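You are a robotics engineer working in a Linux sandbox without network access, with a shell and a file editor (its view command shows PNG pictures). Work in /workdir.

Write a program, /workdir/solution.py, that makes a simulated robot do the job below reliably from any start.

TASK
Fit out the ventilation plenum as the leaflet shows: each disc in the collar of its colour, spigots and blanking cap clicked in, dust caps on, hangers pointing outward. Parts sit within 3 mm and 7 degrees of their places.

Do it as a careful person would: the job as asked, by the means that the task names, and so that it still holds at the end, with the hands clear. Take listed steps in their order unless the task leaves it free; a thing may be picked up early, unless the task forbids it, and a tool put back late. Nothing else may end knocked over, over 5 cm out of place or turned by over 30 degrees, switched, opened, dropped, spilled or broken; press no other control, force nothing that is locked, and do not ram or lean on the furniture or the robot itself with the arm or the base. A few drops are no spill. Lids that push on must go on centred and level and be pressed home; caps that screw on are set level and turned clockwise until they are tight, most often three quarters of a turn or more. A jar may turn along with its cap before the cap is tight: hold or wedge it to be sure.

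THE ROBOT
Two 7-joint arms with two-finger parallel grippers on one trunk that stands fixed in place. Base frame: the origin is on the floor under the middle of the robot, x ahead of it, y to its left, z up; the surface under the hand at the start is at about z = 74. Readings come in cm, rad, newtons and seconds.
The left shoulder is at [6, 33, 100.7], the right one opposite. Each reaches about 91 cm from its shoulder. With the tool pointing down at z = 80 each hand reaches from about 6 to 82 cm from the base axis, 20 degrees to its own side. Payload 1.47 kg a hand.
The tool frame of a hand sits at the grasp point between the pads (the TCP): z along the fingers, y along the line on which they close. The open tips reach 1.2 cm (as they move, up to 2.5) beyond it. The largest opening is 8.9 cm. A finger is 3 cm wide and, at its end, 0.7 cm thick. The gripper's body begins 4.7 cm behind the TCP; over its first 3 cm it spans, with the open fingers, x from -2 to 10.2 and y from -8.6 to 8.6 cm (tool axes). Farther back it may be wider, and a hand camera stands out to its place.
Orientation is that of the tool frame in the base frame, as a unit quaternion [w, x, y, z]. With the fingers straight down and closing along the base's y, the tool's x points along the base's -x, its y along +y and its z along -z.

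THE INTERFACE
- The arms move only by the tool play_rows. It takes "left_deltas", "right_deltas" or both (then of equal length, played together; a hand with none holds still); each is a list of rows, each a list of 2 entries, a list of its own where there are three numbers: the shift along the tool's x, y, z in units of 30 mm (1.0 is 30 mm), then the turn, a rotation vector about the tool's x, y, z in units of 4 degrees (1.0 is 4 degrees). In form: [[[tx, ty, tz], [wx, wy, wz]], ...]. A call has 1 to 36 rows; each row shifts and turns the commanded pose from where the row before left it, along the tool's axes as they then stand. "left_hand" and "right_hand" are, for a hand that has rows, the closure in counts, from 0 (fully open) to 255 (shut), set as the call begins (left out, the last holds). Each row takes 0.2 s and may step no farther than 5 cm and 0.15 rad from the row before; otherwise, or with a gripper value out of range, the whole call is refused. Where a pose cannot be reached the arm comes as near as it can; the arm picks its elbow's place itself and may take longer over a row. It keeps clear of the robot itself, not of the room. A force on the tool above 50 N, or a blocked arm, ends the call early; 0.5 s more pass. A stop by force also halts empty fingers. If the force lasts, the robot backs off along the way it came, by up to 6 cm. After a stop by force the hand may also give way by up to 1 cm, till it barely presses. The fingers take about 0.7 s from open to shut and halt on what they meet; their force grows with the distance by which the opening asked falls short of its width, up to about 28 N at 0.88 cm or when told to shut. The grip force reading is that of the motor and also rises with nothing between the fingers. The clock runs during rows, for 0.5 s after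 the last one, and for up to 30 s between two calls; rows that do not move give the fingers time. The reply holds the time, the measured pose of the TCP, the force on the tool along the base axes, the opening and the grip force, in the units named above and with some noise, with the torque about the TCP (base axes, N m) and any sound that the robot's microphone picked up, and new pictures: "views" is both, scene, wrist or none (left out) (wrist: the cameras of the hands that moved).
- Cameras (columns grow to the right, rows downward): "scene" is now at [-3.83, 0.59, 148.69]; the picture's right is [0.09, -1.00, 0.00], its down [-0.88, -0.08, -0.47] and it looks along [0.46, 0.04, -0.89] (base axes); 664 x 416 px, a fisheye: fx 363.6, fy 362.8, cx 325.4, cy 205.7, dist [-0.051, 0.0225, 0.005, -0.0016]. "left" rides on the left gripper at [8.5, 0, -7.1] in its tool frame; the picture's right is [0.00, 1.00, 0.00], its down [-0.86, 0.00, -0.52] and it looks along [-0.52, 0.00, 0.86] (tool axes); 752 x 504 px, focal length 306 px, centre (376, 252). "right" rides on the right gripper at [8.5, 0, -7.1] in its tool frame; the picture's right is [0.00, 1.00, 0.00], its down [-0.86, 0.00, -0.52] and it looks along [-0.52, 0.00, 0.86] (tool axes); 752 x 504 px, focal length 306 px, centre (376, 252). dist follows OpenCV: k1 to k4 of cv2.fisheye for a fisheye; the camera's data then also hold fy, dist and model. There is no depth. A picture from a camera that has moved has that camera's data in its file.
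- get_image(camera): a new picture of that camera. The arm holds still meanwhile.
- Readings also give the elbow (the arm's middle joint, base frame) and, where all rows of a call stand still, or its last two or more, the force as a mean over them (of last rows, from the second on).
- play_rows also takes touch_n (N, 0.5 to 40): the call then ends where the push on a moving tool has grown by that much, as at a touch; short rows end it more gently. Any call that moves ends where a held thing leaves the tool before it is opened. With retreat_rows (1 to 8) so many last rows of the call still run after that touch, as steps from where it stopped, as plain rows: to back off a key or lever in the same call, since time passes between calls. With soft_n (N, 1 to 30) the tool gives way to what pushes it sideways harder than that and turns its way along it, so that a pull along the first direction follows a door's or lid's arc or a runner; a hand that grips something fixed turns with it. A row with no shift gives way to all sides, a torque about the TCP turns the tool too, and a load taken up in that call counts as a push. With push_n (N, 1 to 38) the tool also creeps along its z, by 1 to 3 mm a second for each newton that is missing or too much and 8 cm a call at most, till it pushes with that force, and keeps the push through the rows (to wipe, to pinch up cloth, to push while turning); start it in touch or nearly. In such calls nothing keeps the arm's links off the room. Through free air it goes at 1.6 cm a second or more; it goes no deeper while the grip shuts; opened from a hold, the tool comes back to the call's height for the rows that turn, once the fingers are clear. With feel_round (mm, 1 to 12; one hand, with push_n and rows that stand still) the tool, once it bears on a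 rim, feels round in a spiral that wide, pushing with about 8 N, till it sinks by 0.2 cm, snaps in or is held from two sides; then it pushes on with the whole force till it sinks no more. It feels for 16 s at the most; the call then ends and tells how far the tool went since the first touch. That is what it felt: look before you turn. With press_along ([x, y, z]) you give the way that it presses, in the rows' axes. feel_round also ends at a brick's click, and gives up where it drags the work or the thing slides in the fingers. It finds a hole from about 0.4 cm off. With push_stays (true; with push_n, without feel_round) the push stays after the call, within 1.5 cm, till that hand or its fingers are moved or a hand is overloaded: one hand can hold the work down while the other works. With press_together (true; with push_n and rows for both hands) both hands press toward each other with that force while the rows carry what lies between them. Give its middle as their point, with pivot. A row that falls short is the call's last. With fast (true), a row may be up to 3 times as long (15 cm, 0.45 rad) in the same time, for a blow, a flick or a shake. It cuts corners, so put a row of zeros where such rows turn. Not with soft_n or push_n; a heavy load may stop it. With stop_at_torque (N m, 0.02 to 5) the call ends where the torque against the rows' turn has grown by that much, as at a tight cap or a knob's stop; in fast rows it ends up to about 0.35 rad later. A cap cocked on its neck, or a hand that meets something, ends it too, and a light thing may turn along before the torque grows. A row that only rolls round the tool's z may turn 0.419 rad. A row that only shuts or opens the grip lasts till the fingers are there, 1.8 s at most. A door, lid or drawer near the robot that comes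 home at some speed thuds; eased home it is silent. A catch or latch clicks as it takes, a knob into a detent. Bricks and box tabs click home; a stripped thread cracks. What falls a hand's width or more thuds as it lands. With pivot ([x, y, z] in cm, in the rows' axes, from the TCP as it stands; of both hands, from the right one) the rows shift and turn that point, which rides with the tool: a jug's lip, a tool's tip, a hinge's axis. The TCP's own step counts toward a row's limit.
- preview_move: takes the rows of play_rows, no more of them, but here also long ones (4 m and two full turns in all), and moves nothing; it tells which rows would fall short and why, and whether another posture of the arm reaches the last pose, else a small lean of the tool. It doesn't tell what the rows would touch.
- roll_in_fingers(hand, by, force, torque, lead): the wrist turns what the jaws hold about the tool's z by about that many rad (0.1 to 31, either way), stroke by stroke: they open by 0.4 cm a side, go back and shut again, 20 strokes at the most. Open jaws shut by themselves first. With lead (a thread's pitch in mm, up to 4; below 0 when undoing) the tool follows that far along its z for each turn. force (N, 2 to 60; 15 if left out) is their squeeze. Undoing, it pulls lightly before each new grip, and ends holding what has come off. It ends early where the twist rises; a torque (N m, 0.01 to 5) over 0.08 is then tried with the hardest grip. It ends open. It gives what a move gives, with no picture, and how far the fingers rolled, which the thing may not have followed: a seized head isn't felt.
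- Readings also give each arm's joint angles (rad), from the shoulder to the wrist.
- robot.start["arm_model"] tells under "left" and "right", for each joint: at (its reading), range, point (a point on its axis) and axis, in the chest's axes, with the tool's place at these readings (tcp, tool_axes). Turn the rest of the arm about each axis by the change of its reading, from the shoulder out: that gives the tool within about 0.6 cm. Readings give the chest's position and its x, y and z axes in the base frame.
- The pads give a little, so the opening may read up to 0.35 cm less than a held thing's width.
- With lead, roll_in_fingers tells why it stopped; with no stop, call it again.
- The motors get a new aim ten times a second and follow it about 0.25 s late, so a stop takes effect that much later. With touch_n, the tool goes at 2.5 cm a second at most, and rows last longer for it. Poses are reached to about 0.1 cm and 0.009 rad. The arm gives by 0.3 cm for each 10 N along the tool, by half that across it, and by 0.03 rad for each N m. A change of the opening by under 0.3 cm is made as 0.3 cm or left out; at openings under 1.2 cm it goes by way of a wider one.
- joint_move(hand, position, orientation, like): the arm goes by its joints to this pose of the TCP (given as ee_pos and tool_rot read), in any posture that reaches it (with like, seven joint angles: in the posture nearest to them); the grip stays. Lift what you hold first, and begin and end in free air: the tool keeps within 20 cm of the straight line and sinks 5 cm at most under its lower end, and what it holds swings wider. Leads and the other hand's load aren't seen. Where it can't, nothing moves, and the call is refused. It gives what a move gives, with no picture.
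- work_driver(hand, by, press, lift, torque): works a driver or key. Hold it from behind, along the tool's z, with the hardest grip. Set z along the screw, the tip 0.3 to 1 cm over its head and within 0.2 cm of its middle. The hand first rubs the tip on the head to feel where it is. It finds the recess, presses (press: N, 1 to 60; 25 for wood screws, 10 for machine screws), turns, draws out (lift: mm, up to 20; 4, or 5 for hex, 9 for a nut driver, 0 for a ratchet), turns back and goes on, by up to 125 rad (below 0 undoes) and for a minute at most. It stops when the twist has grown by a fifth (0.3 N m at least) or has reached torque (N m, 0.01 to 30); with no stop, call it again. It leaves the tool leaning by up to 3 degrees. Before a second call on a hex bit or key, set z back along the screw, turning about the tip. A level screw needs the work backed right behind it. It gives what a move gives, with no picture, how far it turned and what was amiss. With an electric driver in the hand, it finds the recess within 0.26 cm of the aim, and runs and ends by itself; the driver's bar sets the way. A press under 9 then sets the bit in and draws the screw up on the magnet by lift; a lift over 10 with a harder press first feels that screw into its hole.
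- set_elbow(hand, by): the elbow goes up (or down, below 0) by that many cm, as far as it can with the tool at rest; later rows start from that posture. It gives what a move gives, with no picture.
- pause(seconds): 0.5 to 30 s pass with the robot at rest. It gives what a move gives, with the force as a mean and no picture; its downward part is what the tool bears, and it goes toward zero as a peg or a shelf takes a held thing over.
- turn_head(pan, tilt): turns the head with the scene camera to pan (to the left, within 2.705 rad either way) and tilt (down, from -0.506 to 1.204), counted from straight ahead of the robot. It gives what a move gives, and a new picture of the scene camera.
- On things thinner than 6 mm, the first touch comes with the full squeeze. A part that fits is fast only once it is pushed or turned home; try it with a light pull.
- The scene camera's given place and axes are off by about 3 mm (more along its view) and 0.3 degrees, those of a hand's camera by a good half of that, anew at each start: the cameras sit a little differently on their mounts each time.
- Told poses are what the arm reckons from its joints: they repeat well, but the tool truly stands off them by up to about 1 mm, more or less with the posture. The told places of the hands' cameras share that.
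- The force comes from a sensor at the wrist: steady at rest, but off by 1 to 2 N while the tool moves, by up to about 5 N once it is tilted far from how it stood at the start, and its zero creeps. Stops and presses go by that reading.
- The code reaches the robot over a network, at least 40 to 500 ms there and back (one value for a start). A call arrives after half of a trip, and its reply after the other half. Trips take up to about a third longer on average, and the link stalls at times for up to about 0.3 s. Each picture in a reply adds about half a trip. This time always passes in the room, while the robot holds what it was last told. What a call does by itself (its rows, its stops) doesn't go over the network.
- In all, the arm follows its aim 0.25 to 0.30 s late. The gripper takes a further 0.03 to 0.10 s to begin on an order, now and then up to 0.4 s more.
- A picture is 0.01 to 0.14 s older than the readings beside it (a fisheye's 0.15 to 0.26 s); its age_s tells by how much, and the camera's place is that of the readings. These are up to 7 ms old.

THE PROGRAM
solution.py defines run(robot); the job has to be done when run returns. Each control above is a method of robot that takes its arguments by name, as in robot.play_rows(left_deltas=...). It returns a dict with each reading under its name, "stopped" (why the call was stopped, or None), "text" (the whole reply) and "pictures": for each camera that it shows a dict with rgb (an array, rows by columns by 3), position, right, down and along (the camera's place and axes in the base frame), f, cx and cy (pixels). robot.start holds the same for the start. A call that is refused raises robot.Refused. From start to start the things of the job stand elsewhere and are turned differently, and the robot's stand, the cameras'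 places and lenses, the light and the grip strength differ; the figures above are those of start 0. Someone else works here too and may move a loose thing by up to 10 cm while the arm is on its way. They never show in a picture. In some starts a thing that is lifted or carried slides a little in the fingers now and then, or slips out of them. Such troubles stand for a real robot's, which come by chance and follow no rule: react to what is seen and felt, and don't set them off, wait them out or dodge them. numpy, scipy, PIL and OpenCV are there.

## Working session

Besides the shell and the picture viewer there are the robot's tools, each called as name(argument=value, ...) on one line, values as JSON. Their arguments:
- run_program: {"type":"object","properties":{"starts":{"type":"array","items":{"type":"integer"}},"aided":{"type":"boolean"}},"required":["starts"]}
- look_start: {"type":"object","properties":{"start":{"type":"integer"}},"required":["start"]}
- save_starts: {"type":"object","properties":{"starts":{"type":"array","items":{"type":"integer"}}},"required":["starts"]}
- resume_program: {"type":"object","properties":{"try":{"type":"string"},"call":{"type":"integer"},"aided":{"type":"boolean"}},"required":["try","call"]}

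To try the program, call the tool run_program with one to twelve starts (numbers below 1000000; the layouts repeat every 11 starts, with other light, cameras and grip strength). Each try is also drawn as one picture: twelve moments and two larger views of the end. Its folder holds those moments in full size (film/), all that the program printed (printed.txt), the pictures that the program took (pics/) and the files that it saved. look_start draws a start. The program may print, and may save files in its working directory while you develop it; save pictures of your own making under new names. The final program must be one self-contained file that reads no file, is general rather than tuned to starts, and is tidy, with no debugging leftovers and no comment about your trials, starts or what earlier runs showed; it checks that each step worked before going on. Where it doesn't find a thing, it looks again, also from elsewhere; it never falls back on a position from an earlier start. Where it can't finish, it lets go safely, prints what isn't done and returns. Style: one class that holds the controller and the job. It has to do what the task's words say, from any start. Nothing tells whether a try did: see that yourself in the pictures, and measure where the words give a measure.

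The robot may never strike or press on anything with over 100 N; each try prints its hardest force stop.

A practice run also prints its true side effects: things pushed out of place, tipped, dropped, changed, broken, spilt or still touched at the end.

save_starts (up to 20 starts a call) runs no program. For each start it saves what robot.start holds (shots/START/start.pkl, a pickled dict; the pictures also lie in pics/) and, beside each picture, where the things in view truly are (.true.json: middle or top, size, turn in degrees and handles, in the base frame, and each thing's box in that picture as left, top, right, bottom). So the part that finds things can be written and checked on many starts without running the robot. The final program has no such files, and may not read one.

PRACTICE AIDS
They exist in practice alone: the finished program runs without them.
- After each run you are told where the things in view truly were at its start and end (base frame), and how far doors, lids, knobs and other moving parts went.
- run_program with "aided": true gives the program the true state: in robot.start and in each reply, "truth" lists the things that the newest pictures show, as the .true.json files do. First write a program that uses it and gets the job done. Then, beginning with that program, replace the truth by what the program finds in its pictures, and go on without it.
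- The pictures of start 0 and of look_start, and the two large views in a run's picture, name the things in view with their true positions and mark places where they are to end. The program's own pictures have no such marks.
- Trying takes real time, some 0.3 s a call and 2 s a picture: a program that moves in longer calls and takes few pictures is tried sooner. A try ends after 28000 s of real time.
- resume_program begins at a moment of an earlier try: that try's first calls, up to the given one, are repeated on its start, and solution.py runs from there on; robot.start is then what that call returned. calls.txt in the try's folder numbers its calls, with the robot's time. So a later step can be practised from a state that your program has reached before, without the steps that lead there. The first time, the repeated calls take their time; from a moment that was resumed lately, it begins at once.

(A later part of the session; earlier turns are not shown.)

```bash
cd /workdir; cat src/20_vision.py
```

```text
# ---------------------------------------------------------------- pictures

# Hues as log(R / B) and log(G / sqrt(R B)), counted from the hue of the bench top.
HUES = {"bench": (0, 0), "grey": (-0.21, 0), "wood": (0.27, 0.05), "red": (0.75, -0.42), "orange": (0.95, 0.03),
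        "yellow": (0.9, 0.42), "green": (-0.28, 0.5), "blue": (-0.9, -0.1), "purple": (-0.47, -0.48)}
CHANNELS = np.array([[1 / 3, 1 / 3, 1 / 3], [1, 0, -1], [-0.5, 1, -0.5]], np.float32)
SUBLEVELS = 64


def log_levels(colours):
    """Log brightness and the two hues of each pixel."""
    return cv2.transform(np.log(colours / np.float32(SUBLEVELS) + 16), CHANNELS)


def develop(picture, hand, tool, opening, mount):
    """A view: smoothed colours, the strength and direction of edges, the pixels clear of the hand, and the camera."""
    colours = cv2.GaussianBlur(picture["rgb"].astype(np.int16) * SUBLEVELS, (0, 0), 0.7)
    levels = log_levels(colours)
    dx, dy = (cv2.Sobel(levels, cv2.CV_32F, *order, scale=1 / 8) for order in ((1, 0), (0, 1)))
    xx, yy, xy = (cv2.GaussianBlur(np.einsum("ijk,ijk->ij", a, b), (0, 0), 0.7)
                  for a, b in ((dx, dx), (dy, dy), (dx, dy)))
    grain = np.dstack([xx - yy, 2 * xy]) / (xx + yy + 0.03 ** 2)[..., None]
    told = pose(picture["position"], np.array([picture[axis] for axis in ("right", "down", "along")]).T)
    told = pose(told[:3, 3], turn_of(told))
    view = Record(colours=colours, grain=(grain * 127).astype(np.int8), hand=hand, tool=tool, told=told,
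                  camera=told @ mount, focal=picture["f"], centre=np.array([picture["cx"], picture["cy"]]) - 0.5)
    view.free = clear_of(view, [apply(tool, np.maximum(solid.corners, (-99, -99, -6)))
                                for solid in fingers(round(opening, 1), round(opening, 1)).solids], 4)
    return view


def clear_of(view, hulls, margin):
    """The pixels that lie clear, by a margin, of the picture's border and of the hulls of some sets of points."""
    covered = np.ones(view.colours.shape[:2], np.uint8)
    covered[1:-1, 1:-1] = 0
    for corners in hulls:
        cv2.fillConvexPoly(covered, cv2.convexHull(project(view, corners).clip(-9999, 9999).astype(np.int32)), 1)
    return cv2.dilate(covered, np.ones((2 * margin + 1,) * 2, np.uint8)) == 0


def hulls_of(things):
    return [apply(thing.pose, solid.corners) for thing in things for solid in thing.body.solids]


def project(view, points):
    local = apply(inverse(view.camera), points)
    return local[..., :2] / np.maximum(local[..., 2:], 0.1) * view.focal + view.centre


def lookup(image, pixels):
    """The nearest pixels of an image; those outside it come from its border."""
    columns = (pixels[..., 0] + 0.5).clip(0, image.shape[1] - 1).astype(np.intp)
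    rows = (pixels[..., 1] + 0.5).clip(0, image.shape[0] - 1).astype(np.intp)
    return image.reshape(-1, *image.shape[2:]).take(rows * image.shape[1] + columns, axis=0)


def bench_level(views):
    """Brightness and hue of the bench top: the commonest brownish colour in these views."""
    levels = np.concatenate([log_levels(view.colours[::4, ::4])[view.free[::4, ::4]] for view in views])
    level = np.array([0, 0.27, 0])
    for width in (0.15, 0.12, 0.08):
        level = np.median(levels[np.abs(levels[:, 1:] - level[1:]).max(1) < width], axis=0)
    return level


def sort_colours(view, bench):
    """Give each pixel the number of its nearest hue, and its brightness over that of the bench."""
    levels = log_levels(view.colours) - bench.astype(np.float32)
    nearest = np.full(levels.shape[:2], np.inf, np.float32)
    view.hues = np.zeros(levels.shape[:2], np.uint8)
    for number, (a, b) in enumerate(HUES.values()):
        distance = (levels[..., 1] - a) ** 2 + (levels[..., 2] - b) ** 2
        view.hues[distance < nearest] = number
        nearest = np.minimum(nearest, distance)
    view.brightness = (levels[..., 0] * 50).clip(-127, 127).astype(np.int8)


def showing(view, pixels, colour):
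    """Which pixels have a colour; black and white are the dark and the bright greys."""
    if colour in HUES:
        return lookup(view.hues, pixels) == list(HUES).index(colour)
    brightness = lookup(view.brightness, pixels) / 50
    if colour == "white":
        return (showing(view, pixels, "grey") | showing(view, pixels, "bench")) & (brightness > 0.4)
    return showing(view, pixels, "grey") & (brightness < -0.15)


def colour_share(views, points, colour, others=()):
    """For each point, the share of the views that show a colour there; none counts where it shows another thing."""
    agree, seen, hulls = np.zeros(len(points)), np.full(len(points), 1e-6), hulls_of(others)
    for view in views:
        pixels = project(view, points)
        free = lookup(view.free & clear_of(view, hulls, 1), pixels)
        agree += showing(view, pixels, colour) & free
        seen += free
    return agree / seen


# ---------------------------------------------------------------- outlines

def outline(view, body, T, others=()):
    """The points of a shape's outline that a view shows, and the normals of the outline in the picture."""
    eye = view.camera[:3, 3]
    sight = apply(inverse(T), eye) - body.edges[:, 0]
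    edges = body.edges[(body.edges[:, 2] * sight).sum(1) * (body.edges[:, 3] * sight).sum(1) < 0]
    points, tangents = apply(T, edges[:, 0]), edges[:, 1] @ T[:3, :3].T
    shown = lookup(view.free, project(view, points)) & ~hidden(body, T, points, eye, -0.02)
    middle = apply(T, body.middle)
    way = unit(eye - middle)
    for other in others:
        apart = middle_of(other) - middle
        if np.linalg.norm(apart - way * max(apart @ way, 0)) < body.radius + other.body.radius:
            shown &= ~hidden(other.body, other.pose, points, eye, 0.1)
    points, tangents = points[shown], tangents[shown]
    along = unit(project(view, points + 0.01 * tangents) - project(view, points))
    return points, along[:, ::-1] * (1, -1)


def agreement(view, pixels, normals):
    """From -1 to 1: how clearly the picture has an edge with that normal at each pixel."""
    grain = lookup(view.grain, pixels)
    a, b = normals[..., 0], normals[..., 1]
    return grain[..., 0] * ((a * a - b * b) / 127) + grain[..., 1] * (2 * a * b / 127)


def match_shifts(views, body, T, shifts, others=()):
    """For each shift of a shape from a pose, how well its outline lies on edges in the views."""
    total, count = np.zeros(len(shifts)), 30
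    for view in views:
        points, normals = outline(view, body, T, others)
        stride = 1 + len(points) * len(shifts) // 100000
        points, normals = points[::stride], normals[::stride]
        total += agreement(view, project(view, points + shifts[:, None]), normals).sum(1) * stride
        count += len(points) * stride
    return total / count


def best_match(views, body, T, frame, turns, shifts, others=()):
    """The pose that suits the views best among some turns and shifts of T in a frame; small changes are preferred."""
    turned = [stepped(T, np.r_[0, 0, 0, np.radians(turn)], frame) for turn in turns]
    shifts = shifts @ frame[:3, :3].T
    scores = np.array([match_shifts(views, body, candidate, shifts, others) for candidate in turned])
    scores -= 0.002 * np.linalg.norm(turns, axis=1)[:, None] + 0.03 * np.linalg.norm(shifts, axis=1)
    turn, shift = np.unravel_index(scores.argmax(), scores.shape)
    return pose(shifts[shift]) @ turned[turn]


def edge_terms(view, body, T, others, reach):
    """Pair the outline's points with picture edges up to reach pixels away.

    Gives the points, how their pixels move across the outline as they move, the misses and the weights.
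    """
    points, normals = outline(view, body, T, others)
    if not len(points):
        return Record(points=points, slopes=points, misses=np.zeros(0), weights=np.zeros(0), support=np.zeros(0))
    offsets = np.arange(-reach - 1, reach + 1.1, 0.5)
    probes = project(view, points)[:, None] + normals[:, None] * offsets[:, None]
    profile = cv2.remap(view.colours, probes.astype(np.float32), None, cv2.INTER_LINEAR,
                        borderMode=cv2.BORDER_REPLICATE) @ CHANNELS.T
    change = np.linalg.norm(profile[:, 2:] - profile[:, :-2], axis=2)
    before, here, after = change[:, :-2], change[:, 1:-1], change[:, 2:]
    clarity = agreement(view, probes[:, 2:-2], normals[:, None]).clip(min=0) * ((here >= before) & (here > after))
    best = np.arange(len(points)), (clarity * np.sqrt(here) * np.exp(-(offsets[2:-2] / reach) ** 2)).argmax(1)
    between = (after - before)[best] / np.maximum((2 * here - before - after)[best], 1e-6) / 4
    misses = offsets[2:-2][best[1]] + between.clip(-0.25, 0.25)
    local = apply(inverse(view.camera), points)
    scale = view.focal / local[:, 2]
    slopes = np.column_stack([normals, -(normals * local[:, :2]).sum(1) / local[:, 2]]) * scale[:, None]
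    return Record(points=points, slopes=slopes @ view.camera[:3, :3].T, misses=misses,
                  weights=clarity[best] / (1 + (misses / (0.4 * reach)) ** 2),
                  support=clarity[best] * (np.abs(misses) < 0.8 + 0.04 * scale))


def jacobian(terms, frame):
    """How the outline's pixels move as its points are stepped in a frame."""
    turning = np.cross(terms.points - frame[:3, 3], terms.slopes)
    return np.hstack([terms.slopes @ frame[:3, :3], turning @ frame[:3, :3]])


def stiffness(slack):
    """The weight of a prior that lets a pose shift by slack[:3] cm and turn by slack[3:] degrees."""
    return 1 / np.maximum(np.r_[slack[:3], np.radians(slack[3:])], 1e-5) ** 2


def fit(views, body, T, slack, others=(), frame=None, reaches=(4, 3, 2, 2, 1.5)):
    """Move a shape from a pose onto the edges in the views; gives the pose and the share of its outline seen."""
    frame = pose(apply(T, body.middle)) if frame is None else frame
    step, prior = np.zeros(6), stiffness(slack)
    for reach in reaches:
        normal, pull, support = np.diag(prior), -prior * step, []
        for view in views:
            terms = edge_terms(view, body, stepped(T, step, frame), others, reach)
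            J = jacobian(terms, frame @ pose(step[:3]))
            normal = normal + J.T * terms.weights @ J
            pull = pull + J.T * terms.weights @ terms.misses
            support.extend(terms.support)
        step = step + np.linalg.solve(normal, pull)
    return stepped(T, step, frame), sum(support) / (len(support) + 10)


def laid_flat(kind, body, T, level):
    """The nearest pose in which a thing lies on the bench in its usual way."""
    up = T[:3, :3] @ kind.rests[0][2, :3]
    turn = unit(np.cross(up, UP)) * math.acos(np.clip(up[2], -1, 1))
    T = stepped(T, np.r_[0, 0, 0, turn], pose(apply(T, body.middle)))
    return lifted(T, level - apply(T, body.corners)[:, 2].min())


def settle(views, kind, body, T, level, others):
    """Fit a thing as lying flat on the bench, unless it clearly fits better propped up; gives pose and support."""
    free = fit(views, body, T, (0.5, 0.5, 0.3, 4, 4, 5), others)
    flat = laid_flat(kind, body, free[0], level)
    if np.abs(flat - free[0]).max() > 2:
        return free
    flat = best_match(views, body, flat, pose(apply(flat, body.middle)), grid([0], [0], span(4, 2)),
                      grid(span(0.6, 0.1), span(0.6, 0.1), [0]), others)
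    flat = fit(views, body, flat, (0.5, 0.5, 0.03, 0, 0, 5), others)
    return flat if flat[1] > free[1] - 0.08 else free


def calibrate(views, T, mounts):
    """Fit the plenum's pose and the errors of both cameras' mounts together; gives the pose and the mounts."""
    hands = list(mounts)
    prior = np.concatenate([stiffness((5, 5, 0.03, 0, 0, 10))] + [stiffness((0.03, 0.03, 0.05, 0.04, 0.04, 0.04))] * 2)
    steps = np.concatenate([np.zeros(6)] + [np.r_[mounts[hand][:3, 3], turn_of(mounts[hand])] for hand in hands])
    steps[2] = T[2, 3] - BENCH_HEIGHT
    start = lifted(T, -steps[2])
    for reach in (7, 6, 5, 4, 3, 2, 2, 1.5):
        normal, pull = np.diag(prior), -prior * steps
        for view in views:
            terms = edge_terms(view, PLENUM, T, (), reach)
            J, column = np.zeros((len(terms.points), 18)), 6 + 6 * hands.index(view.hand)
            J[:, :6], J[:, column:column + 6] = jacobian(terms, T), -jacobian(terms, view.camera)
            normal = normal + J.T * terms.weights @ J
            pull = pull + J.T * terms.weights @ terms.misses
        steps = steps + np.linalg.solve(normal, pull)
        T = start @ pose(steps[:3], steps[3:6])
        mounts = {hand: pose(step[:3], step[3:]) for hand, step in zip(hands, steps[6:].reshape(2, 6))}
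        for view in views:
            view.camera = view.told @ mounts[view.hand]
    return T, mounts
```

```bash
cd /workdir; cat src/30_maps.py src/40_arm.py
```

```text
# ---------------------------------------------------------------- maps of the bench

CELL = 0.3
MAP_ORIGIN, MAP_SIZE = np.array([5.0, -90.0]), (600, 370)


def cells_of(points):
    """Map coordinates, as the column and row of a picture, of points in the base frame."""
    return (np.asarray(points)[..., :2] - MAP_ORIGIN) / CELL


def points_of(mask, height):
    return np.column_stack([np.column_stack([columns, rows]) * CELL + MAP_ORIGIN, np.full(len(rows), height)])


def paint(image, points, value):
    """Fill the convex hull of points on a map."""
    hull = cv2.convexHull(np.round(cells_of(points) * 16).astype(np.int32))
    return cv2.fillConvexPoly(image, hull, float(value), shift=4)


def region(points):
    return paint(np.zeros(MAP_SIZE, np.uint8), points, 1) > 0


def brush(radius):
    return cv2.getStructuringElement(cv2.MORPH_ELLIPSE, (2 * round(radius / CELL) + 1,) * 2)


def grown(mask, radius):
    """A mask grown by a radius, or shrunk if that is negative."""
    return (cv2.dilate if radius > 0 else cv2.erode)(mask.astype(np.uint8), brush(abs(radius))) > 0


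def around(point, radius):
    return region(circle(radius, 32) + point)


def patches(mask):
    """The connected parts of a mask, the largest first."""
    _, labels, stats, _ = cv2.connectedComponentsWithStats(mask.astype(np.uint8))
    return (labels == number + 1 for number in np.argsort(-stats[1:, cv2.CC_STAT_AREA]))


def colour_map(views, colour, area, height, others=()):
    shares = np.zeros(MAP_SIZE, np.float32)
    shares[area] = colour_share(views, points_of(area, height), colour, others)
    return shares


def height_map(things, ground, omit=None):
    """The ground raised to the tops of the things' solids, without the round solids that are centred on omit."""
    heights = np.zeros(MAP_SIZE, np.float32)
    for corners in sorted(hulls_of(things), key=lambda corners: corners[:, 2].max()):
        if omit is None or len(corners) == 8 or np.linalg.norm(corners.mean(0)[:2] - omit[:2, 3]) > 0.5:
            paint(heights, corners, corners[:, 2].max())
    return np.maximum(heights, ground)


def widened(heights, margin):
    return cv2.dilate(heights, brush(margin))


def headroom(heights, tools, points):
    """For each pose, how far the lowest of the points that ride with it stands over a height map."""
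    room = []
    for first in range(0, len(tools), 100):
        moved = apply(tools[first:first + 100], points)
        room.extend((moved[..., 2] - lookup(heights, cells_of(moved))).min(1))
    return np.array(room)


# ---------------------------------------------------------------- finding things

def find_plenum(views):
    """The plenum's pose from its pattern of coloured collars, or None."""
    area = region(grid((20, 95), (-55, 55)))
    shares = [colour_map(views, colour, area, BENCH_HEIGHT + COLLAR_TOP - 0.4) for colour in DISCS]
    ring = brush(3.1).astype(np.float32)
    ring[3:-3, 3:-3] -= brush(2.2)
    rings = np.max([cv2.filter2D(share, -1, ring / ring.sum()) for share in shares], axis=0)
    places = points_of(grown(rings > 0.25, 12) & area, BENCH_HEIGHT)
    if not len(places):
        return None
    found = []
    for heading in range(-88, 90, 4):
        offsets = apply(spin("z", heading), [(*centre, 0) for centre in COLLARS])
        score = lookup(rings, cells_of(places[:, None] + offsets)).sum(1)
        found.append((score.max(), pose(places[score.argmax()]) @ spin("z", heading)))
    T = max(found, key=lambda item: item[0])[1]
    T, support = fit(views, PLENUM, T, (1, 1, 0.1, 0, 0, 3), reaches=(8, 6, 6, 5, 5, 4))
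    return T if support > 0.2 else None


def collar_colours(views, plenum):
    """The colour of each collar."""
    colours = [*DISCS, "black"]
    rims = [apply(plenum, circle(2.85, 24, COLLAR_TOP) + (*centre, 0)) for centre in COLLARS]
    shares = [{colour: colour_share(views, rim, colour).mean() for colour in colours} for rim in rims]
    return max(itertools.permutations(colours), key=lambda order: sum(map(dict.get, shares, order)))


def find_bench(views, plenum):
    """The bench top: the rectangle, square to the plenum, as far as the bench's colour goes."""
    xs, ys = np.arange(-40, 45, 0.5), np.arange(-70, 70, 0.5)
    top = colour_share(views, apply(plenum, grid(xs, ys, [0])), "bench").reshape(len(xs), -1) > 0.55

    def extent(places, filled):
        gaps = np.r_[places[0], places[(filled < 0.25) & (np.abs(places) > 19)], places[-1]]
        return gaps[gaps < 0].max(), gaps[gaps > 0].min()
    return region(apply(plenum, grid(extent(xs, top[:, np.abs(ys) < 55].mean(1)),
                                     extent(ys, top[np.abs(xs) < 18].mean(0)), [0])))


def find_leaflet(views, area, plenum):
    """The pose of the middle of the leaflet's foot, or None."""
    level = plenum.pose[2, 3]
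    white = grown(grown(colour_map(views, "white", area, level, [plenum]) > 0.6, -0.6), 0.6)
    core = grown(grown(white, 4), -6)
    if not core.any():
        return None
    sheet = points_of(grown(next(patches(core)), 4.5) & white, level)

    def foot(heading):
        local = apply(spin("z", -heading), sheet)
        return local[local[:, 0] < np.percentile(local[:, 0], 0.5) + 2]
    heading = max(range(-25, 26), key=lambda heading: len(foot(heading)))
    T = spin("z", heading) @ pose(foot(heading).mean(0) - (1, 0, 0))
    shifts = grid(span(1.5, 0.3), span(10, 0.3), [0]) @ T[:3, :3].T
    T = pose(shifts[match_shifts(views, LEAFLET, T @ spin("y", LEAFLET_LEAN), shifts).argmax()]) @ T
    leaning, _ = fit(views, LEAFLET, T @ spin("y", LEAFLET_LEAN), (1, 1, 0.1, 0, 0, 3), frame=T, reaches=(8, 6, 4, 3, 2))
    return leaning @ spin("y", -LEAFLET_LEAN)


def clearest(views, point, others, count):
    """The nearest few views that show a point."""
    def shows(view):
        eye = view.camera[:3, 3]
        return lookup(view.free, project(view, point)) and not any(
            hidden(other.body, other.pose, point[None], eye, 0)[0] for other in others)
    return sorted(filter(shows, views), key=lambda view: np.linalg.norm(view.camera[:3, 3] - point))[:count]


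def find_things(views, kind, colour, area, level, others):
    """Fitted poses and their support for the things of a kind and colour in an area, the best first."""
    tinted = colour_map(views, colour, area, level + kind.probe, others) > 0.4
    tinted = grown(tinted, 0.3) & grown(grown(tinted, -0.3), 0.6)
    body, found = kind.bodies[colour], []
    for patch in patches(grown(grown(tinted, 2), kind.spread - 2) & area):
        places = points_of(patch, level)
        middle = places[np.linalg.norm(places - places.mean(0), axis=1).argmin()]
        near = clearest(views, middle + UP * kind.probe, others, 4)
        if not near:
            continue
        scores = np.array([match_shifts(near, body, pose(middle) @ rest, places - middle) for rest in kind.rests])
        while scores.max() > 0.18:
            rest, place = np.unravel_index(scores.argmax(), scores.shape)
            found.append(settle(near, kind, body, pose(places[place]) @ kind.rests[rest], level, others))
            scores[:, np.linalg.norm(places - places[place], axis=1) < 4] = 0
    tops = cv2.erode(height_map(others, np.float32(0)), brush(0.6))
    return sorted((item for item in found if headroom(tops, item[0][None], body.edges[:, 0])[0] > -1),
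                  key=lambda item: -item[1])


# ---------------------------------------------------------------- the arms

SIDES = {"left": 1, "right": -1}


def arm_model(start, hand):
    """An arm's joints and tool in the base frame, as they stand at the joint angles of the start."""
    model, chest = start["arm_model"][hand], pose(start["chest position"], np.transpose(start["chest axes"]))
    points, axes = apply(chest, model["point"]), unit(np.array(model["axis"]) @ chest[:3, :3].T)
    twists = np.zeros((7, 4, 4))
    twists[:, :3, :3], twists[:, :3, 3] = np.cross(np.eye(3), axes[:, None]), np.cross(points, axes)
    tool = chest @ pose(model["tcp"], turn_of(np.transpose(model["tool_axes"])))
    return Record(at=np.array(model["at"]), points=points, axes=axes, twists=twists, tool=tool,
                  roll_sense=np.sign(axes[6] @ tool[:3, 2]))


def postures(arm, tools):
    """Joint angles with the elbow up for a stack of tool poses, and how far each pose is missed."""
    used = [0, 1, 3, 4, 5]
    angles = np.tile([0, 0.2, 0, 1.7, 0, 1.2, 0], (len(tools), 1))
    wrist = tools[:, :3, 3] - 20 * tools[:, :3, 2] - arm.points[0]
    angles[:, 0] = arm.axes[0, 2] * np.arctan2(wrist[:, 1], wrist[:, 0])
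    for _ in range(10):
        links = [np.tile(np.eye(4), (len(tools), 1, 1))]
        for twist, change in zip(arm.twists, (angles - arm.at).T[..., None, None]):
            links.append(links[-1] @ (np.eye(4) + np.sin(change) * twist + (1 - np.cos(change)) * (twist @ twist)))
        reached = links[7] @ arm.tool
        axes = np.stack([links[joint][:, :3, :3] @ arm.axes[joint] for joint in used], 1)
        levers = reached[:, None, :3, 3] - np.hstack([apply(links[joint], arm.points[[joint]]) for joint in used])
        J = np.concatenate([np.cross(axes, levers), 20 * np.cross(axes, reached[:, None, :3, 2])], 2)
        miss = np.hstack([(tools - reached)[:, :3, 3], 20 * (tools - reached)[:, :3, 2]])
        angles[:, used] += np.linalg.solve(J @ J.transpose(0, 2, 1) + np.eye(5), J @ miss[..., None])[..., 0].clip(-0.5, 0.5)
        angles[:, 3] = angles[:, 3].clip(min=0.45)
    sine, cosine = ((tools[:, :3, 0] * reached[:, :3, axis]).sum(1) for axis in (1, 0))
    angles[:, 6] = arm.roll_sense * np.arctan2(sine, cosine)
    return angles, np.linalg.norm(miss, axis=1)


def strain(arm, tools):
    """How awkward each tool pose is for an arm; infinite where it is out of reach."""
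    angles, miss = postures(arm, tools)
    _, shoulder, _, elbow, twist, wrist, roll = angles.T
    reached = ((miss < 0.1) & (shoulder > -1.1) & (elbow > 0.55) & (elbow < 2.95)
               & (np.abs(twist) < 1.3) & (wrist > 0.3) & (np.abs(roll) < 2.85))
    return np.where(reached, (roll / 2.6) ** 4 + (twist / 1.3) ** 4 + ((elbow - 1.8) / 1.2) ** 4, np.inf)


def way_between(A, B, roll=0.0, count=90):
    """Poses along the straight line from A to B, with the wrist rolling by so many rad on the way."""
    swing = turn_of(B @ pose(turn=-roll * UP) @ inverse(A))
    way = np.array([pose(turn=share * swing) @ A @ pose(turn=share * roll * UP) for share in np.linspace(0, 1, count)])
    way[:, :3, 3] = np.linspace(A[:3, 3], B[:3, 3], count)
    return way


def arched(way, levels):
    """A way raised, in one gentle arch, to at least these heights of the tool."""
    apart = np.linalg.norm(way[:, None, :2, 3] - way[:, :2, 3], axis=2)
    levels = (np.maximum(levels, way[:, 2, 3]) - 0.6 * apart).max(1)
    way = way.copy()
    way[:, 2, 3] = np.minimum(np.maximum.accumulate(levels), np.maximum.accumulate(levels[::-1])[::-1])
    return way


def eased(way):
    """The poses of a way at which fast rows end, so that the tool starts and stops gently."""
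    shifts = np.linalg.norm(np.diff(way[:, :3, 3], axis=0), axis=1)
    turns = np.linalg.norm(np.diff(way[:, :3, :3], axis=0), axis=(1, 2)) / math.sqrt(2)
    done = np.r_[0, np.cumsum(np.maximum(shifts / 6, turns / 0.24))]
    if done[-1] < 0.003:
        return []
    shares = np.linspace(0, 1, math.ceil(done[-1] + 0.8) + 1)[1:]
    return list(way[np.searchsorted(done, (3 - 2 * shares) * shares ** 2 * done[-1] - 1e-9)])


def rows_along(way):
    steps = [inverse(A) @ B for A, B in zip(way, way[1:])]
    return [[(step[:3, 3] / 3).tolist(), (np.degrees(turn_of(step)) / 4).tolist()] for step in steps]
```

```bash
cd /workdir; sed -n 1,290p src/50_job.py
```

```text
# ---------------------------------------------------------------- the job

STILL = [[0, 0, 0], [0, 0, 0]]
CLEARANCE, TALLEST_PART = 2.0, 5.5
MARGINS = ((0.3, np.inf), (0.6, 1.5), (1.2, 0.5))  # room beside the hand, and the cost of not having it
SIGHTED = 0.42  # the share of a thing's outline that has to show


def easiest(plans):
    return min(plans, key=lambda plan: plan.cost)


class PlenumJob:
    """The controller and the job. A step that fails raises RuntimeError; the job then looks again and goes on."""

    def __init__(self, robot):
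        self.robot, self.state = robot, dict(robot.start)
        self.arms = {hand: arm_model(robot.start, hand) for hand in SIDES}
        self.mounts = {hand: np.eye(4) for hand in SIDES}
        self.hand, self.held = "left", None
        self.plenum, self.bench, self.bench_levels = None, None, {}
        self.fixtures, self.parts, self.seats, self.views, self.shunned = [], [], [], [], []

    # ------------------------------------------------------------ moving

    def call(self, control, **arguments):
        reply = getattr(self.robot, control)(**arguments)
        self.state.update(reply)
        return reply

    def reading(self, name, hand=None):
        return self.state[f"{hand or self.hand}_{name}"]

    def tool(self, hand=None):
        return from_quaternion(self.reading("ee_pos", hand), self.reading("tool_rot", hand))

    def holds(self, grip):
        return abs(self.reading("grip_width") - grip.width) < 0.4

    def play(self, rows, opening=None, **options):
        """Play rows with the working hand; gives the last reply."""
        if opening is not None:
            options[self.hand + "_hand"] = int(np.clip(round((FULL_OPENING - opening) / 0.035), 0, 255))
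        for first in range(0, len(rows), 36):
            reply = self.call("play_rows", **{self.hand + "_deltas": rows[first:first + 36]}, **options)
            if self.held and not self.holds(self.held.grip):
                self.held = None
                raise RuntimeError("the part left the fingers")
            if reply["stopped"]:
                break
        return reply

    def follow(self, ways, opening=None):
        """Go along some ways through free air."""
        rows = rows_along([self.tool()] + [T for way in ways for T in eased(way)])
        stopped = self.play(rows or [STILL], opening, fast=True)["stopped"]
        if stopped:
            raise RuntimeError(stopped)

    def move(self, goal):
        self.follow([way_between(self.tool(), goal)])

    def safe_levels(self, tools, opening):
        """The heights at which these poses keep the hand, and what it holds, clear of everything."""
        narrow, wide = sorted((self.reading("grip_width"), opening or self.reading("grip_width")))
        points = hand_points(math.floor(narrow), math.ceil(wide))
        if self.held:
            points = np.vstack([points, apply(self.held.in_hand, self.held.part.body.corners)])
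        floor = np.float32(BENCH_HEIGHT + (TALLEST_PART if self.fixtures else LEAFLET_TOP))
        return tools[:, 2, 3] + CLEARANCE - headroom(widened(height_map(self.things(), floor), CLEARANCE), tools, points)

    def raised(self, tools, opening=None):
        """These poses, each raised as far as it needs to be clear of everything."""
        tools = np.array(tools)
        tools[:, 2, 3] = np.maximum(tools[:, 2, 3], self.safe_levels(tools, opening))
        return tools

    def travel(self, goal, opening=None):
        """Go straight up, across over all that stands between, and straight down to the goal."""
        start, arm = self.tool(), self.arms[self.hand]
        roll = postures(arm, goal[None])[0][0, 6] - self.reading("joint angles")[6]
        way = way_between(start, goal, roll * arm.roll_sense)
        way = arched(way, self.safe_levels(way, opening))
        if opening and way[0, 2, 3] > start[2, 3] + 1:
            self.move(way[0])
        self.follow([way_between(self.tool(), way[0]), way, way_between(way[-1], goal)], opening)

    def lower(self, goal, force):
        """Go slowly to the goal, ending at a touch; gives how far above it the tool ended."""
        start = self.tool()
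        way = way_between(start, goal, count=2 + int(np.linalg.norm((goal - start)[:3, 3]) / 0.45))
        self.play(rows_along(way), touch_n=force)
        return self.tool()[2, 3] - goal[2, 3]

    def push(self, force, rows=(STILL,) * 6, **options):
        """Push straight down; gives whether a click was heard."""
        reply = self.play(list(rows), push_n=force, press_along=(-self.tool()[2, :3]).tolist(), **options)
        return any(line.startswith("heard") and ("snap" in line or "click" in line)
                   for line in reply["text"].splitlines())

    def set_opening(self, opening):
        self.play([STILL], opening)

    def park(self):
        """Take the working hand up and aside, with its elbow up again."""
        goal = pose((31, 38 * SIDES[self.hand], 111)) @ spin("z", 180) @ DOWN
        self.travel(goal)
        if abs(self.reading("joint angles")[2]) > 0.3:
            self.call("joint_move", hand=self.hand, position=goal[:3, 3].tolist(), orientation=quaternion_of(goal),
                      like=postures(self.arms[self.hand], goal[None])[0][0].tolist())

    def use(self, hand):
        """Make a hand the working one."""
        if hand != self.hand or abs(self.reading("joint angles")[2]) > 0.7:
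            self.park()
        self.hand = hand

    # ------------------------------------------------------------ looking

    def things(self):
        return self.fixtures + self.parts + [seat.part for seat in self.seats if seat.part]

    def view_from(self, picture, hand):
        view = develop(picture, hand, self.tool(hand), self.reading("grip_width", hand), self.mounts[hand])
        if hand in self.bench_levels:
            sort_colours(view, self.bench_levels[hand])
        return view

    def look(self):
        return self.view_from(self.call("get_image", camera=self.hand)["pictures"][self.hand], self.hand)

    def look_at(self, point, turn=0, distance=44):
        """Views of a point, one or none, from above and facing the shoulder, or turned so far from that."""
        arm = self.arms[self.hand]
        inward = arm.points[0] - point
        heading = pose(point) @ spin("z", math.degrees(math.atan2(inward[1], inward[0])) + turn)
        back = DOWN @ pose(-CAMERA) @ spin("y", -CAMERA_SLANT) @ pose(-distance * UP) @ spin("y", CAMERA_SLANT)
        tools = self.raised([heading @ spin("y", CAMERA_SLANT - slant) @ back
                             for slant in (16, 28, 5, 40, -5, -15, -25)], FULL_OPENING)
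        reachable = tools[np.isfinite(self.reach_costs(self.hand, tools))]
        if not len(reachable):
            return []
        self.travel(reachable[0], FULL_OPENING)
        return [self.look()]

    def find_workplace(self):
        """Find the plenum, set the cameras right by it, and map the bench with all that is on it."""
        views = [self.view_from(self.robot.start["pictures"][hand], hand) for hand in SIDES]
        self.hand = "right"
        self.park()
        for turn in (0, 60, -60):
            for hand, side in SIDES.items():
                self.use(hand)
                views += [view for x in (70, 50, 28) for view in self.look_at((x, 12 * side, BENCH_HEIGHT), turn)]
                self.bench_levels[hand] = bench_level([view for view in views if view.hand == hand])
            for view in views:
                sort_colours(view, self.bench_levels[view.hand])
            T = find_plenum(views)
            if T is not None:
                break
        else:
            raise RuntimeError("the plenum is not in sight")
        for hand in reversed(SIDES):
            self.use(hand)
            views += self.look_at(apply(T, (0, 0, LID)), 80 * SIDES[hand], 34)
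            views += [view for x in (12, -16) for view in self.look_at(apply(T, (x, 42 * SIDES[hand], 0)))]
        T, self.mounts = calibrate(views, T, self.mounts)
        self.plenum, self.bench = Record(body=PLENUM, pose=T), find_bench(views, T)
        leaflet = find_leaflet(views, self.bench, self.plenum)
        self.fixtures = [self.plenum] + ([] if leaflet is None else [Record(body=LEAFLET_ROOM, pose=leaflet)])
        self.fixtures += [Record(body=RACK, pose=rack) for rack, support in find_things(
            views, RACK_KIND, "wood", grown(self.bench, -3), T[2, 3], self.fixtures)[:1] if support > 0.25]
        self.list_seats(collar_colours(views, T))
        self.take_stock(views, self.bench)

    def list_seats(self, colours):
        def add(name, colour, place, heading):
            T = self.plenum.pose @ pose((*place, KINDS[name].seat)) @ spin("z", heading)
            self.seats.append(Record(name=name, colour=colour, pose=T, part=None))
        for side in SIDES.values():
            add("hanger", "grey", (0, 13.85 * side), 90 * side)
        for place, colour in zip(COLLARS, colours):
            stack = {"disc": colour, "spigot": "grey", "dust cap": "red"}
            for name, shade in ({"blanking cap": "black"} if colour == "black" else stack).items():
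                add(name, shade, place, 90)

    def missing(self, name, colour):
        """How many parts of a sort are still needed beyond those that are known."""
        def count(items):
            return sum((item.name, item.colour) == (name, colour) for item in items)
        return count(seat for seat in self.seats if not seat.part) - count(self.parts)

    def take_stock(self, views, area):
        """Find anew the loose parts in an area; the grey ones last, as they are the hardest to tell."""
        self.parts = [part for part in self.parts if not lookup(area, cells_of(middle_of(part)))]
        area = grown(area, 4) & grown(self.bench, -1)
        for name in ("disc", "dust cap", "spigot", "blanking cap", "hanger"):
            kind = KINDS[name]
            for colour, body in kind.bodies.items():
                if not self.missing(name, colour):
                    continue
                for T, support in find_things(views, kind, colour, area, self.plenum.pose[2, 3], self.things()):
                    apart = all(np.linalg.norm(middle_of(part) - apply(T, body.middle)) > 3 for part in self.parts)
                    if apart and self.missing(name, colour) and support > (SIGHTED if colour == "grey" else 0.3):
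                        self.parts.append(Record(name=name, colour=colour, kind=kind, body=body, pose=T))

    def look_around(self, place):
        """Look from three sides at the bench around a place, and take stock there."""
        point = np.r_[place[:2], BENCH_HEIGHT]
        views = [view for turn in (-70, 0, 70) for view in self.look_at(point, turn, 36)]
        if len(views) > 1:
            self.take_stock(views, around(point, 16))

    def search_bench(self, turn):
        """Look over the whole bench and take stock."""
        views = []
        for hand in sorted(SIDES, key=lambda hand: hand != self.hand):
            self.use(hand)
            for x, y in ((-18, 14), (14, 14), (14, 42), (-18, 42)):
                views += self.look_at(apply(self.plenum.pose, (x, y * SIDES[hand], 0)), turn * SIDES[hand], 40)
        self.take_stock(views, self.bench)

    # ------------------------------------------------------------ planning

    def reach_costs(self, hand, tools):
        across = -SIDES[hand] * tools[:, 1, 3]
        return strain(self.arms[hand], tools) + np.where(across < 30, (across - 10).clip(min=0) / 12, np.inf)

    def site(self, T, part=None, seat=None):
        """A pose for a part, with height maps of what stands around it; walls may stand beyond the bench."""
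        ground = np.where(grown(self.bench, 4), self.plenum.pose[2, 3], 200).astype(np.float32)
        ground[:, :self.bench.any(0).argmax()] = BENCH_HEIGHT
        heights = height_map([thing for thing in self.things() if thing is not part], ground, T)
        return Record(pose=T, part=part, seat=seat, maps=[widened(heights, margin) for margin, _ in MARGINS], costs={})

    def efforts(self, site, hand, grip):
        """The cost of each of a grip's tool poses at a site; infinite where the hand has no room or no reach."""
        tools = (site.pose @ grip.tools).reshape(-1, 4, 4)
        if id(grip) not in site.costs:
            costs = np.where(tools[:, 2, 2] < -0.2, 0, np.inf)
            for heights, (_, cost) in zip(site.maps, MARGINS):
                left = np.isfinite(costs)
                costs[left] += np.where(headroom(heights, tools[left], hand_points(grip.width, grip.opening)) < 0.12, cost, 0)
            for tool in self.shunned:
                costs += 3 * (np.linalg.norm(tools - tool, axis=(1, 2)) < 1.5)
            site.costs[id(grip)] = costs
        if (hand, id(grip)) not in site.costs:
            costs = site.costs[id(grip)].copy()
            for height in (0, 8):
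                left = np.isfinite(costs)
                if left.any():
                    costs[left] += self.reach_costs(hand, lifted(tools[left], height)) / 2
            site.costs[hand, id(grip)] = costs.reshape(grip.tools.shape[:2])
        return site.costs[hand, id(grip)]

    def route(self, source, target, grips, hands=SIDES):
        """The easiest hand and grasp for taking a part from one site to another."""
        best = Record(cost=np.inf)
        for hand, grip in itertools.product(hands, grips):
            turning = np.linalg.norm((source.pose @ grip.tools - self.tool(hand))[..., :3, :3], axis=(2, 3))
            taking = self.efforts(source, hand, grip) + 0.3 * turning
            if np.isinf(taking).all():
                continue
            leaving = self.efforts(target, hand, grip)
            costs = taking.min(1) + leaving.min(1) + grip.costs + 0.4 * (hand != self.hand)
            choice = costs.argmin()
            if costs[choice] < best.cost:
                taken, left = (grip.tools[choice, each[choice].argmin()] for each in (taking, leaving))
                best = Record(cost=costs[choice], hand=hand, grip=grip, grasp=taken, source=source, target=target,
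                              goal=target.pose @ left @ inverse(taken))
        return best

    def free_spots(self):
        """Places with room for a part, the handiest for both hands first."""
        taken = (height_map(self.things(), np.float32(0)) > 0) | ~self.bench
        room = cv2.distanceTransform((~taken).astype(np.uint8), cv2.DIST_L2, 3) * CELL
        spots = grid(np.arange(28, 70), np.arange(-45, 46), [self.plenum.pose[2, 3]])
        spots = spots[lookup(room, cells_of(spots)) > 5.5]
        merit = 3 * lookup(room, cells_of(spots)).clip(max=9) - np.hypot(spots[:, 0] - 44, spots[:, 1] / 1.5)
        spots = spots[np.argsort(-merit)]
        while len(spots):
            yield spots[0]
            spots = spots[np.linalg.norm(spots - spots[0], axis=1) > 6]

    def detour(self, source, targets, grips, hands=SIDES):
        """The easiest way to set a part down on the bench so that a hand can take it on to one of the targets."""
        kind, best = source.part.kind, Record(cost=np.inf)
        maps = self.site(np.eye(4), source.part).maps
```

```bash
cd /workdir; sed -n 290,560p src/50_job.py
```

```text
        maps = self.site(np.eye(4), source.part).maps
        for tried, spot in enumerate(self.free_spots()):
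            if tried >= (3 if best.cost < np.inf else 10):
                break
            for rest in kind.lays:
                stop = Record(pose=pose(spot) @ rest, seat=None, maps=maps, costs={})
                onward = min(self.route(stop, target, kind.grips[:1]).cost for target in targets)
                if onward < best.cost:
                    plan = self.route(source, stop, grips, hands)
                    plan.cost += onward
                    best = easiest([best, plan])
        return best

    def way_out(self, source):
        """The easiest drag that takes a hanger to where the fingers have room for it."""
        part, best = source.part, Record(cost=np.inf)
        flat = laid_flat(part.kind, part.body, part.pose, self.plenum.pose[2, 3])
        pivot = pose(apply(flat, HANGER_BEND))
        drags = grid(span(14, 2), span(14, 2), span(60, 20))
        drags = drags[np.linalg.norm(drags[:, :2], axis=1) > 2.5]
        lengths = 7 + np.linalg.norm(drags / (5, 5, 40), axis=1)
        least = min((self.efforts(source, hand, STRADDLE)[:, 0] + STRADDLE.costs).min() for hand in SIDES)
        for length, (x, y, turn) in zip(np.sort(lengths), drags[lengths.argsort()]):
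            if least + length + 0.5 >= best.cost:
                break
            way = way_between(pivot, pivot @ pose((x, y, 0)) @ spin("z", turn), count=13) @ inverse(pivot) @ flat
            outlines = apply(way, part.body.edges[:, 0])
            overlaps = (lookup(source.maps[0], cells_of(outlines)) > outlines[..., 2] + 0.1).sum(1)
            if overlaps[-1] or overlaps.max() > overlaps[0] + 2:
                continue
            stops = [Record(pose=T, maps=source.maps, costs={}) for T in way[3::3]]
            for hand in SIDES:
                costs = self.efforts(source, hand, STRADDLE)[:, 0]
                for stop in stops:
                    if np.isfinite(costs).any():
                        costs = np.maximum(costs, self.efforts(stop, hand, STRADDLE)[:, 0])
                costs = costs + STRADDLE.costs + length
                if costs.min() < best.cost:
                    costs += 2 * min(self.efforts(stops[-1], taker, part.kind.grips[1]).min() for taker in SIDES)
                if costs.min() < best.cost:
                    best = Record(cost=costs.min(), hand=hand, grip=STRADDLE, grasp=STRADDLE.tools[costs.argmin(), 0],
                                  source=source, moves=way @ inverse(flat))
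        return best

    def open_seats(self, part):
        return [seat for seat in self.seats if not seat.part and (seat.name, seat.colour) == (part.name, part.colour)]

    def way_round(self, source):
        """The easiest move on the bench that brings a part nearer to being fitted."""
        targets = [self.site(seat.pose, seat=seat) for seat in self.open_seats(source.part)]
        plan = self.detour(source, targets, source.part.kind.grips)
        return easiest([plan, self.way_out(source)]) if plan.cost > 8 and source.part.name == "hanger" else plan

    def plan(self, seats):
        """The next move of a step: a part to its seat, else to a better place, else a neighbour out of its way."""
        targets = [self.site(seat.pose, seat=seat) for seat in seats]
        sources = [self.site(part.pose, part) for part in self.parts if part.name == seats[0].name]
        plans = [[self.route(source, target, source.part.kind.grips[:source.part.colour == target.seat.colour])
                  for target in targets] for source in sources]
        pairing = min(itertools.permutations(range(len(targets)), len(sources)),
                      key=lambda order: sum(min(row[i].cost, 20) for row, i in zip(plans, order)))
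        best = easiest(row[i] for row, i in zip(plans, pairing))
        for source in sources:
            if best.cost > 6:
                best = easiest([best, self.way_round(source)])
        stuck = middle_of(sources[0].part)
        for part in sorted(self.parts, key=lambda part: np.linalg.norm(middle_of(part) - stuck))[1:]:
            if best.cost == np.inf and np.linalg.norm(middle_of(part) - stuck) < 13:
                best = self.way_round(self.site(part.pose, part))
        if best.cost == np.inf:
            raise RuntimeError("there is no way to take the part")
        return best

    # ------------------------------------------------------------ handling parts

    def locate(self, part):
        """Measure a loose part from close by."""
        views, others = [self.look()], [thing for thing in self.things() if thing is not part]
        frame = pose(middle_of(part))
        T = best_match(views, part.body, part.pose, frame, grid([0], [0], span(30, 5)),
                       grid(span(0.6, 0.1), span(0.6, 0.1), [0]), others)
        part.pose, support = settle(views, part.kind, part.body, T, self.plenum.pose[2, 3], others)
        if support < SIGHTED:
            raise RuntimeError("the part is not where it was")

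    def approach(self, plan):
        """Bring the plan's hand over its part, and measure that."""
        part = plan.source.part
        self.use(plan.hand)
        self.trouble = middle_of(part)
        stand_off = lifted(part.pose @ plan.grasp @ pose(-4 * UP), 6)
        self.travel(self.raised([stand_off], plan.grip.opening)[0], plan.grip.opening)
        self.locate(part)

    def drag(self, plan):
        """Press the fingertips on a hanger and slide it over the bench."""
        self.approach(plan)
        tool = plan.source.part.pose @ plan.grasp
        self.travel(lifted(tool, 5))
        if self.lower(lifted(tool, -1), 3) > 2:
            self.shunned.append(tool)
            raise RuntimeError("something is in the fingers' way")
        self.push(5, [STILL] * 2 + rows_along(plan.moves @ self.tool()))
        self.trouble = apply(plan.moves[-1], self.trouble)
        self.move(lifted(self.tool(), 8))

    def pick(self, plan):
        """Take the plan's part; gives the plan as the close look has changed it."""
        part = plan.source.part
        self.approach(plan)
        plan = self.route(self.site(part.pose, part), plan.target, [plan.grip], [plan.hand])
        if plan.cost == np.inf:
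            raise RuntimeError("there is no room for the fingers")
        tool = part.pose @ plan.grasp
        self.travel(lifted(tool, 5))
        blocked = self.lower(tool, 6) > 0.35
        if not blocked:
            self.set_opening(0)
        if blocked or not self.holds(plan.grip):
            self.shunned.append(tool)
            self.set_opening(plan.grip.opening)
            raise RuntimeError("something is in the fingers' way" if blocked else "the fingers missed the part")
        in_hand = inverse(self.tool()) @ part.pose
        in_hand = pose(in_hand[:3, 3] * (1, 0, 1), inverse(plan.grasp)[:3, :3])
        self.parts = [other for other in self.parts if other is not part]
        self.held, self.trouble = Record(part=part, grip=plan.grip, in_hand=in_hand), None
        return plan

    def measure_held(self, view):
        """See how the part sits in the fingers; it may have slid between the pads."""
        body, pads = self.held.part.body, view.tool @ pose(1.5 * UP)
        T = best_match([view], body, view.tool @ self.held.in_hand, pads, grid([0], span(20, 5), [0]),
                       grid(span(1.5, 0.15), [0], span(1.5, 0.15)))
        T, support = fit([view], body, T, (0.2, 0.01, 0.2, 0.1, 0.3, 0.3), frame=pads)
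        if support > SIGHTED:
            self.held.in_hand = inverse(view.tool) @ T

    def let_go(self):
        """Open the fingers and rise; gives the part with the pose in which it was left."""
        held, self.held = self.held, None
        held.part.pose = self.tool() @ held.in_hand
        self.set_opening(held.grip.opening)
        self.move(lifted(self.tool(), 10))
        return held.part

    def set_down(self, goal):
        """Put the held part on the bench."""
        tool = goal @ inverse(self.held.in_hand)
        self.travel(lifted(tool, 4))
        self.lower(lifted(tool, -1), 4)
        part = self.let_go()
        part.pose = goal
        self.parts.append(part)

    def put_aside(self):
        """Put the held part where it can be taken anew."""
        part, grip = self.held.part, self.held.grip
        held = Record(width=grip.width, opening=grip.opening, costs=np.zeros(1), tools=np.array(
            [[spin("z", heading) @ inverse(self.held.in_hand) for heading in range(0, 360, part.kind.period)]]))
        source = Record(pose=self.tool() @ self.held.in_hand, part=part, costs={id(held): None, (self.hand, id(held)): np.zeros(held.tools.shape[:2])})
        source.costs[self.hand, id(held)][0, 1:] = np.inf
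        targets = [self.site(seat.pose, seat=seat) for seat in self.open_seats(part)]
        plan = self.detour(source, targets, [held], [self.hand])
        if plan.cost == np.inf:
            raise RuntimeError("there is no room to put the part down")
        self.set_down(plan.goal)

    def line_up(self, goal):
        """Hold the part over its seat and measure both; gives the tool's pose for the part to be home."""
        kind = self.held.part.kind
        self.travel(self.raised([lifted(goal, kind.entry + 4) @ inverse(self.held.in_hand)])[0])
        view = self.look()
        self.measure_held(view)
        others = self.things()[1:] + [Record(body=self.held.part.body, pose=view.tool @ self.held.in_hand)]
        plenum, _ = fit([view], PLENUM, self.plenum.pose, (0.05, 0.05, 0.005, 0, 0, 0.1), others, goal, (3, 3, 2, 2, 1.5))
        return plenum @ inverse(self.plenum.pose) @ goal @ inverse(self.held.in_hand)

    def enter(self, home):
        """Lower the part into the mouth of its seat, feeling for it if need be; gives whether it went in."""
        entry = self.held.part.kind.entry

        def inside():
            return self.tool()[2, 3] - home[2, 3] < entry - 0.5
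        self.travel(lifted(home, entry + 2.2))
        for force in (4, 8):
            if self.lower(lifted(home, -0.3), force) < 0.7:
                break
        if not inside():
            self.push(10, feel_round=5)
            self.lower(lifted(self.tool(), home[2, 3] - 0.3 - self.tool()[2, 3]), 6)
        return inside()

    def is_fast(self):
        """Try the held part with a light pull."""
        way = way_between(self.tool(), lifted(self.tool(), 0.6), count=13)
        return bool(self.play(rows_along(way), touch_n=4)["stopped"])

    def insert(self, seat, goal):
        """Fit the held part in its seat, and check that it is there."""
        kind = self.held.part.kind
        for _ in range(3):
            home = self.line_up(goal)
            if not self.enter(home):
                continue
            clicked = self.push(kind.push)
            if not kind.clicks or clicked or self.push(38, [STILL] * 10) or self.is_fast():
                break
        else:
            raise RuntimeError("the part does not go home")
        part = self.let_go()
        part.pose = goal
        self.trouble = goal[:3, 3]
        if not self.sits(part, [self.look()]):
            raise RuntimeError("the part is not in its seat")
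        seat.part, self.trouble = part, None

    def sits(self, part, views):
        """Whether the views show a part at its place."""
        others = [thing for thing in self.things() if thing is not part]
        T, support = fit(views, part.body, part.pose, (0.1, 0.1, 0.1, 0.5, 0.5, 3), others)
        return support > 0.35 and np.linalg.norm((T - part.pose)[:3, 3]) < 0.4

    # ------------------------------------------------------------ the steps

    def do_step(self, name):
        """Fill all seats of a kind."""
        searches = iter((0, 60, -60))
        for _ in range(25):
            seats = [seat for seat in self.seats if seat.name == name and not seat.part]
            if not seats:
                return
            try:
                if self.held:
                    self.put_aside()
                elif self.trouble is not None:
                    place, self.trouble = self.trouble, None
                    self.look_around(place)
                elif not any(part.name == name for part in self.parts):
                    self.search_bench(next(searches))
                else:
                    plan = self.plan(seats)
                    if plan.grip is STRADDLE:
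                        self.drag(plan)
                        continue
                    plan = self.pick(plan)
                    if plan.target.seat:
                        self.insert(plan.target.seat, plan.goal)
                    else:
                        self.set_down(plan.goal)
            except (RuntimeError, self.robot.Refused) as setback:
                print(f"{name}: {setback}")
                if self.trouble is None and not self.held:
                    self.trouble = self.tool()[:3, 3]
            except StopIteration:
                return

    def run(self):
        self.trouble = None
        self.find_workplace()
        for name in KINDS:
            self.do_step(name)
        self.park()
        left = [f"{seat.colour} {seat.name}" for seat in self.seats if not seat.part]
        print("Not fitted: " + ", ".join(left) if left else "The plenum is fitted out.")


def run(robot):
    PlenumJob(robot).run()
```

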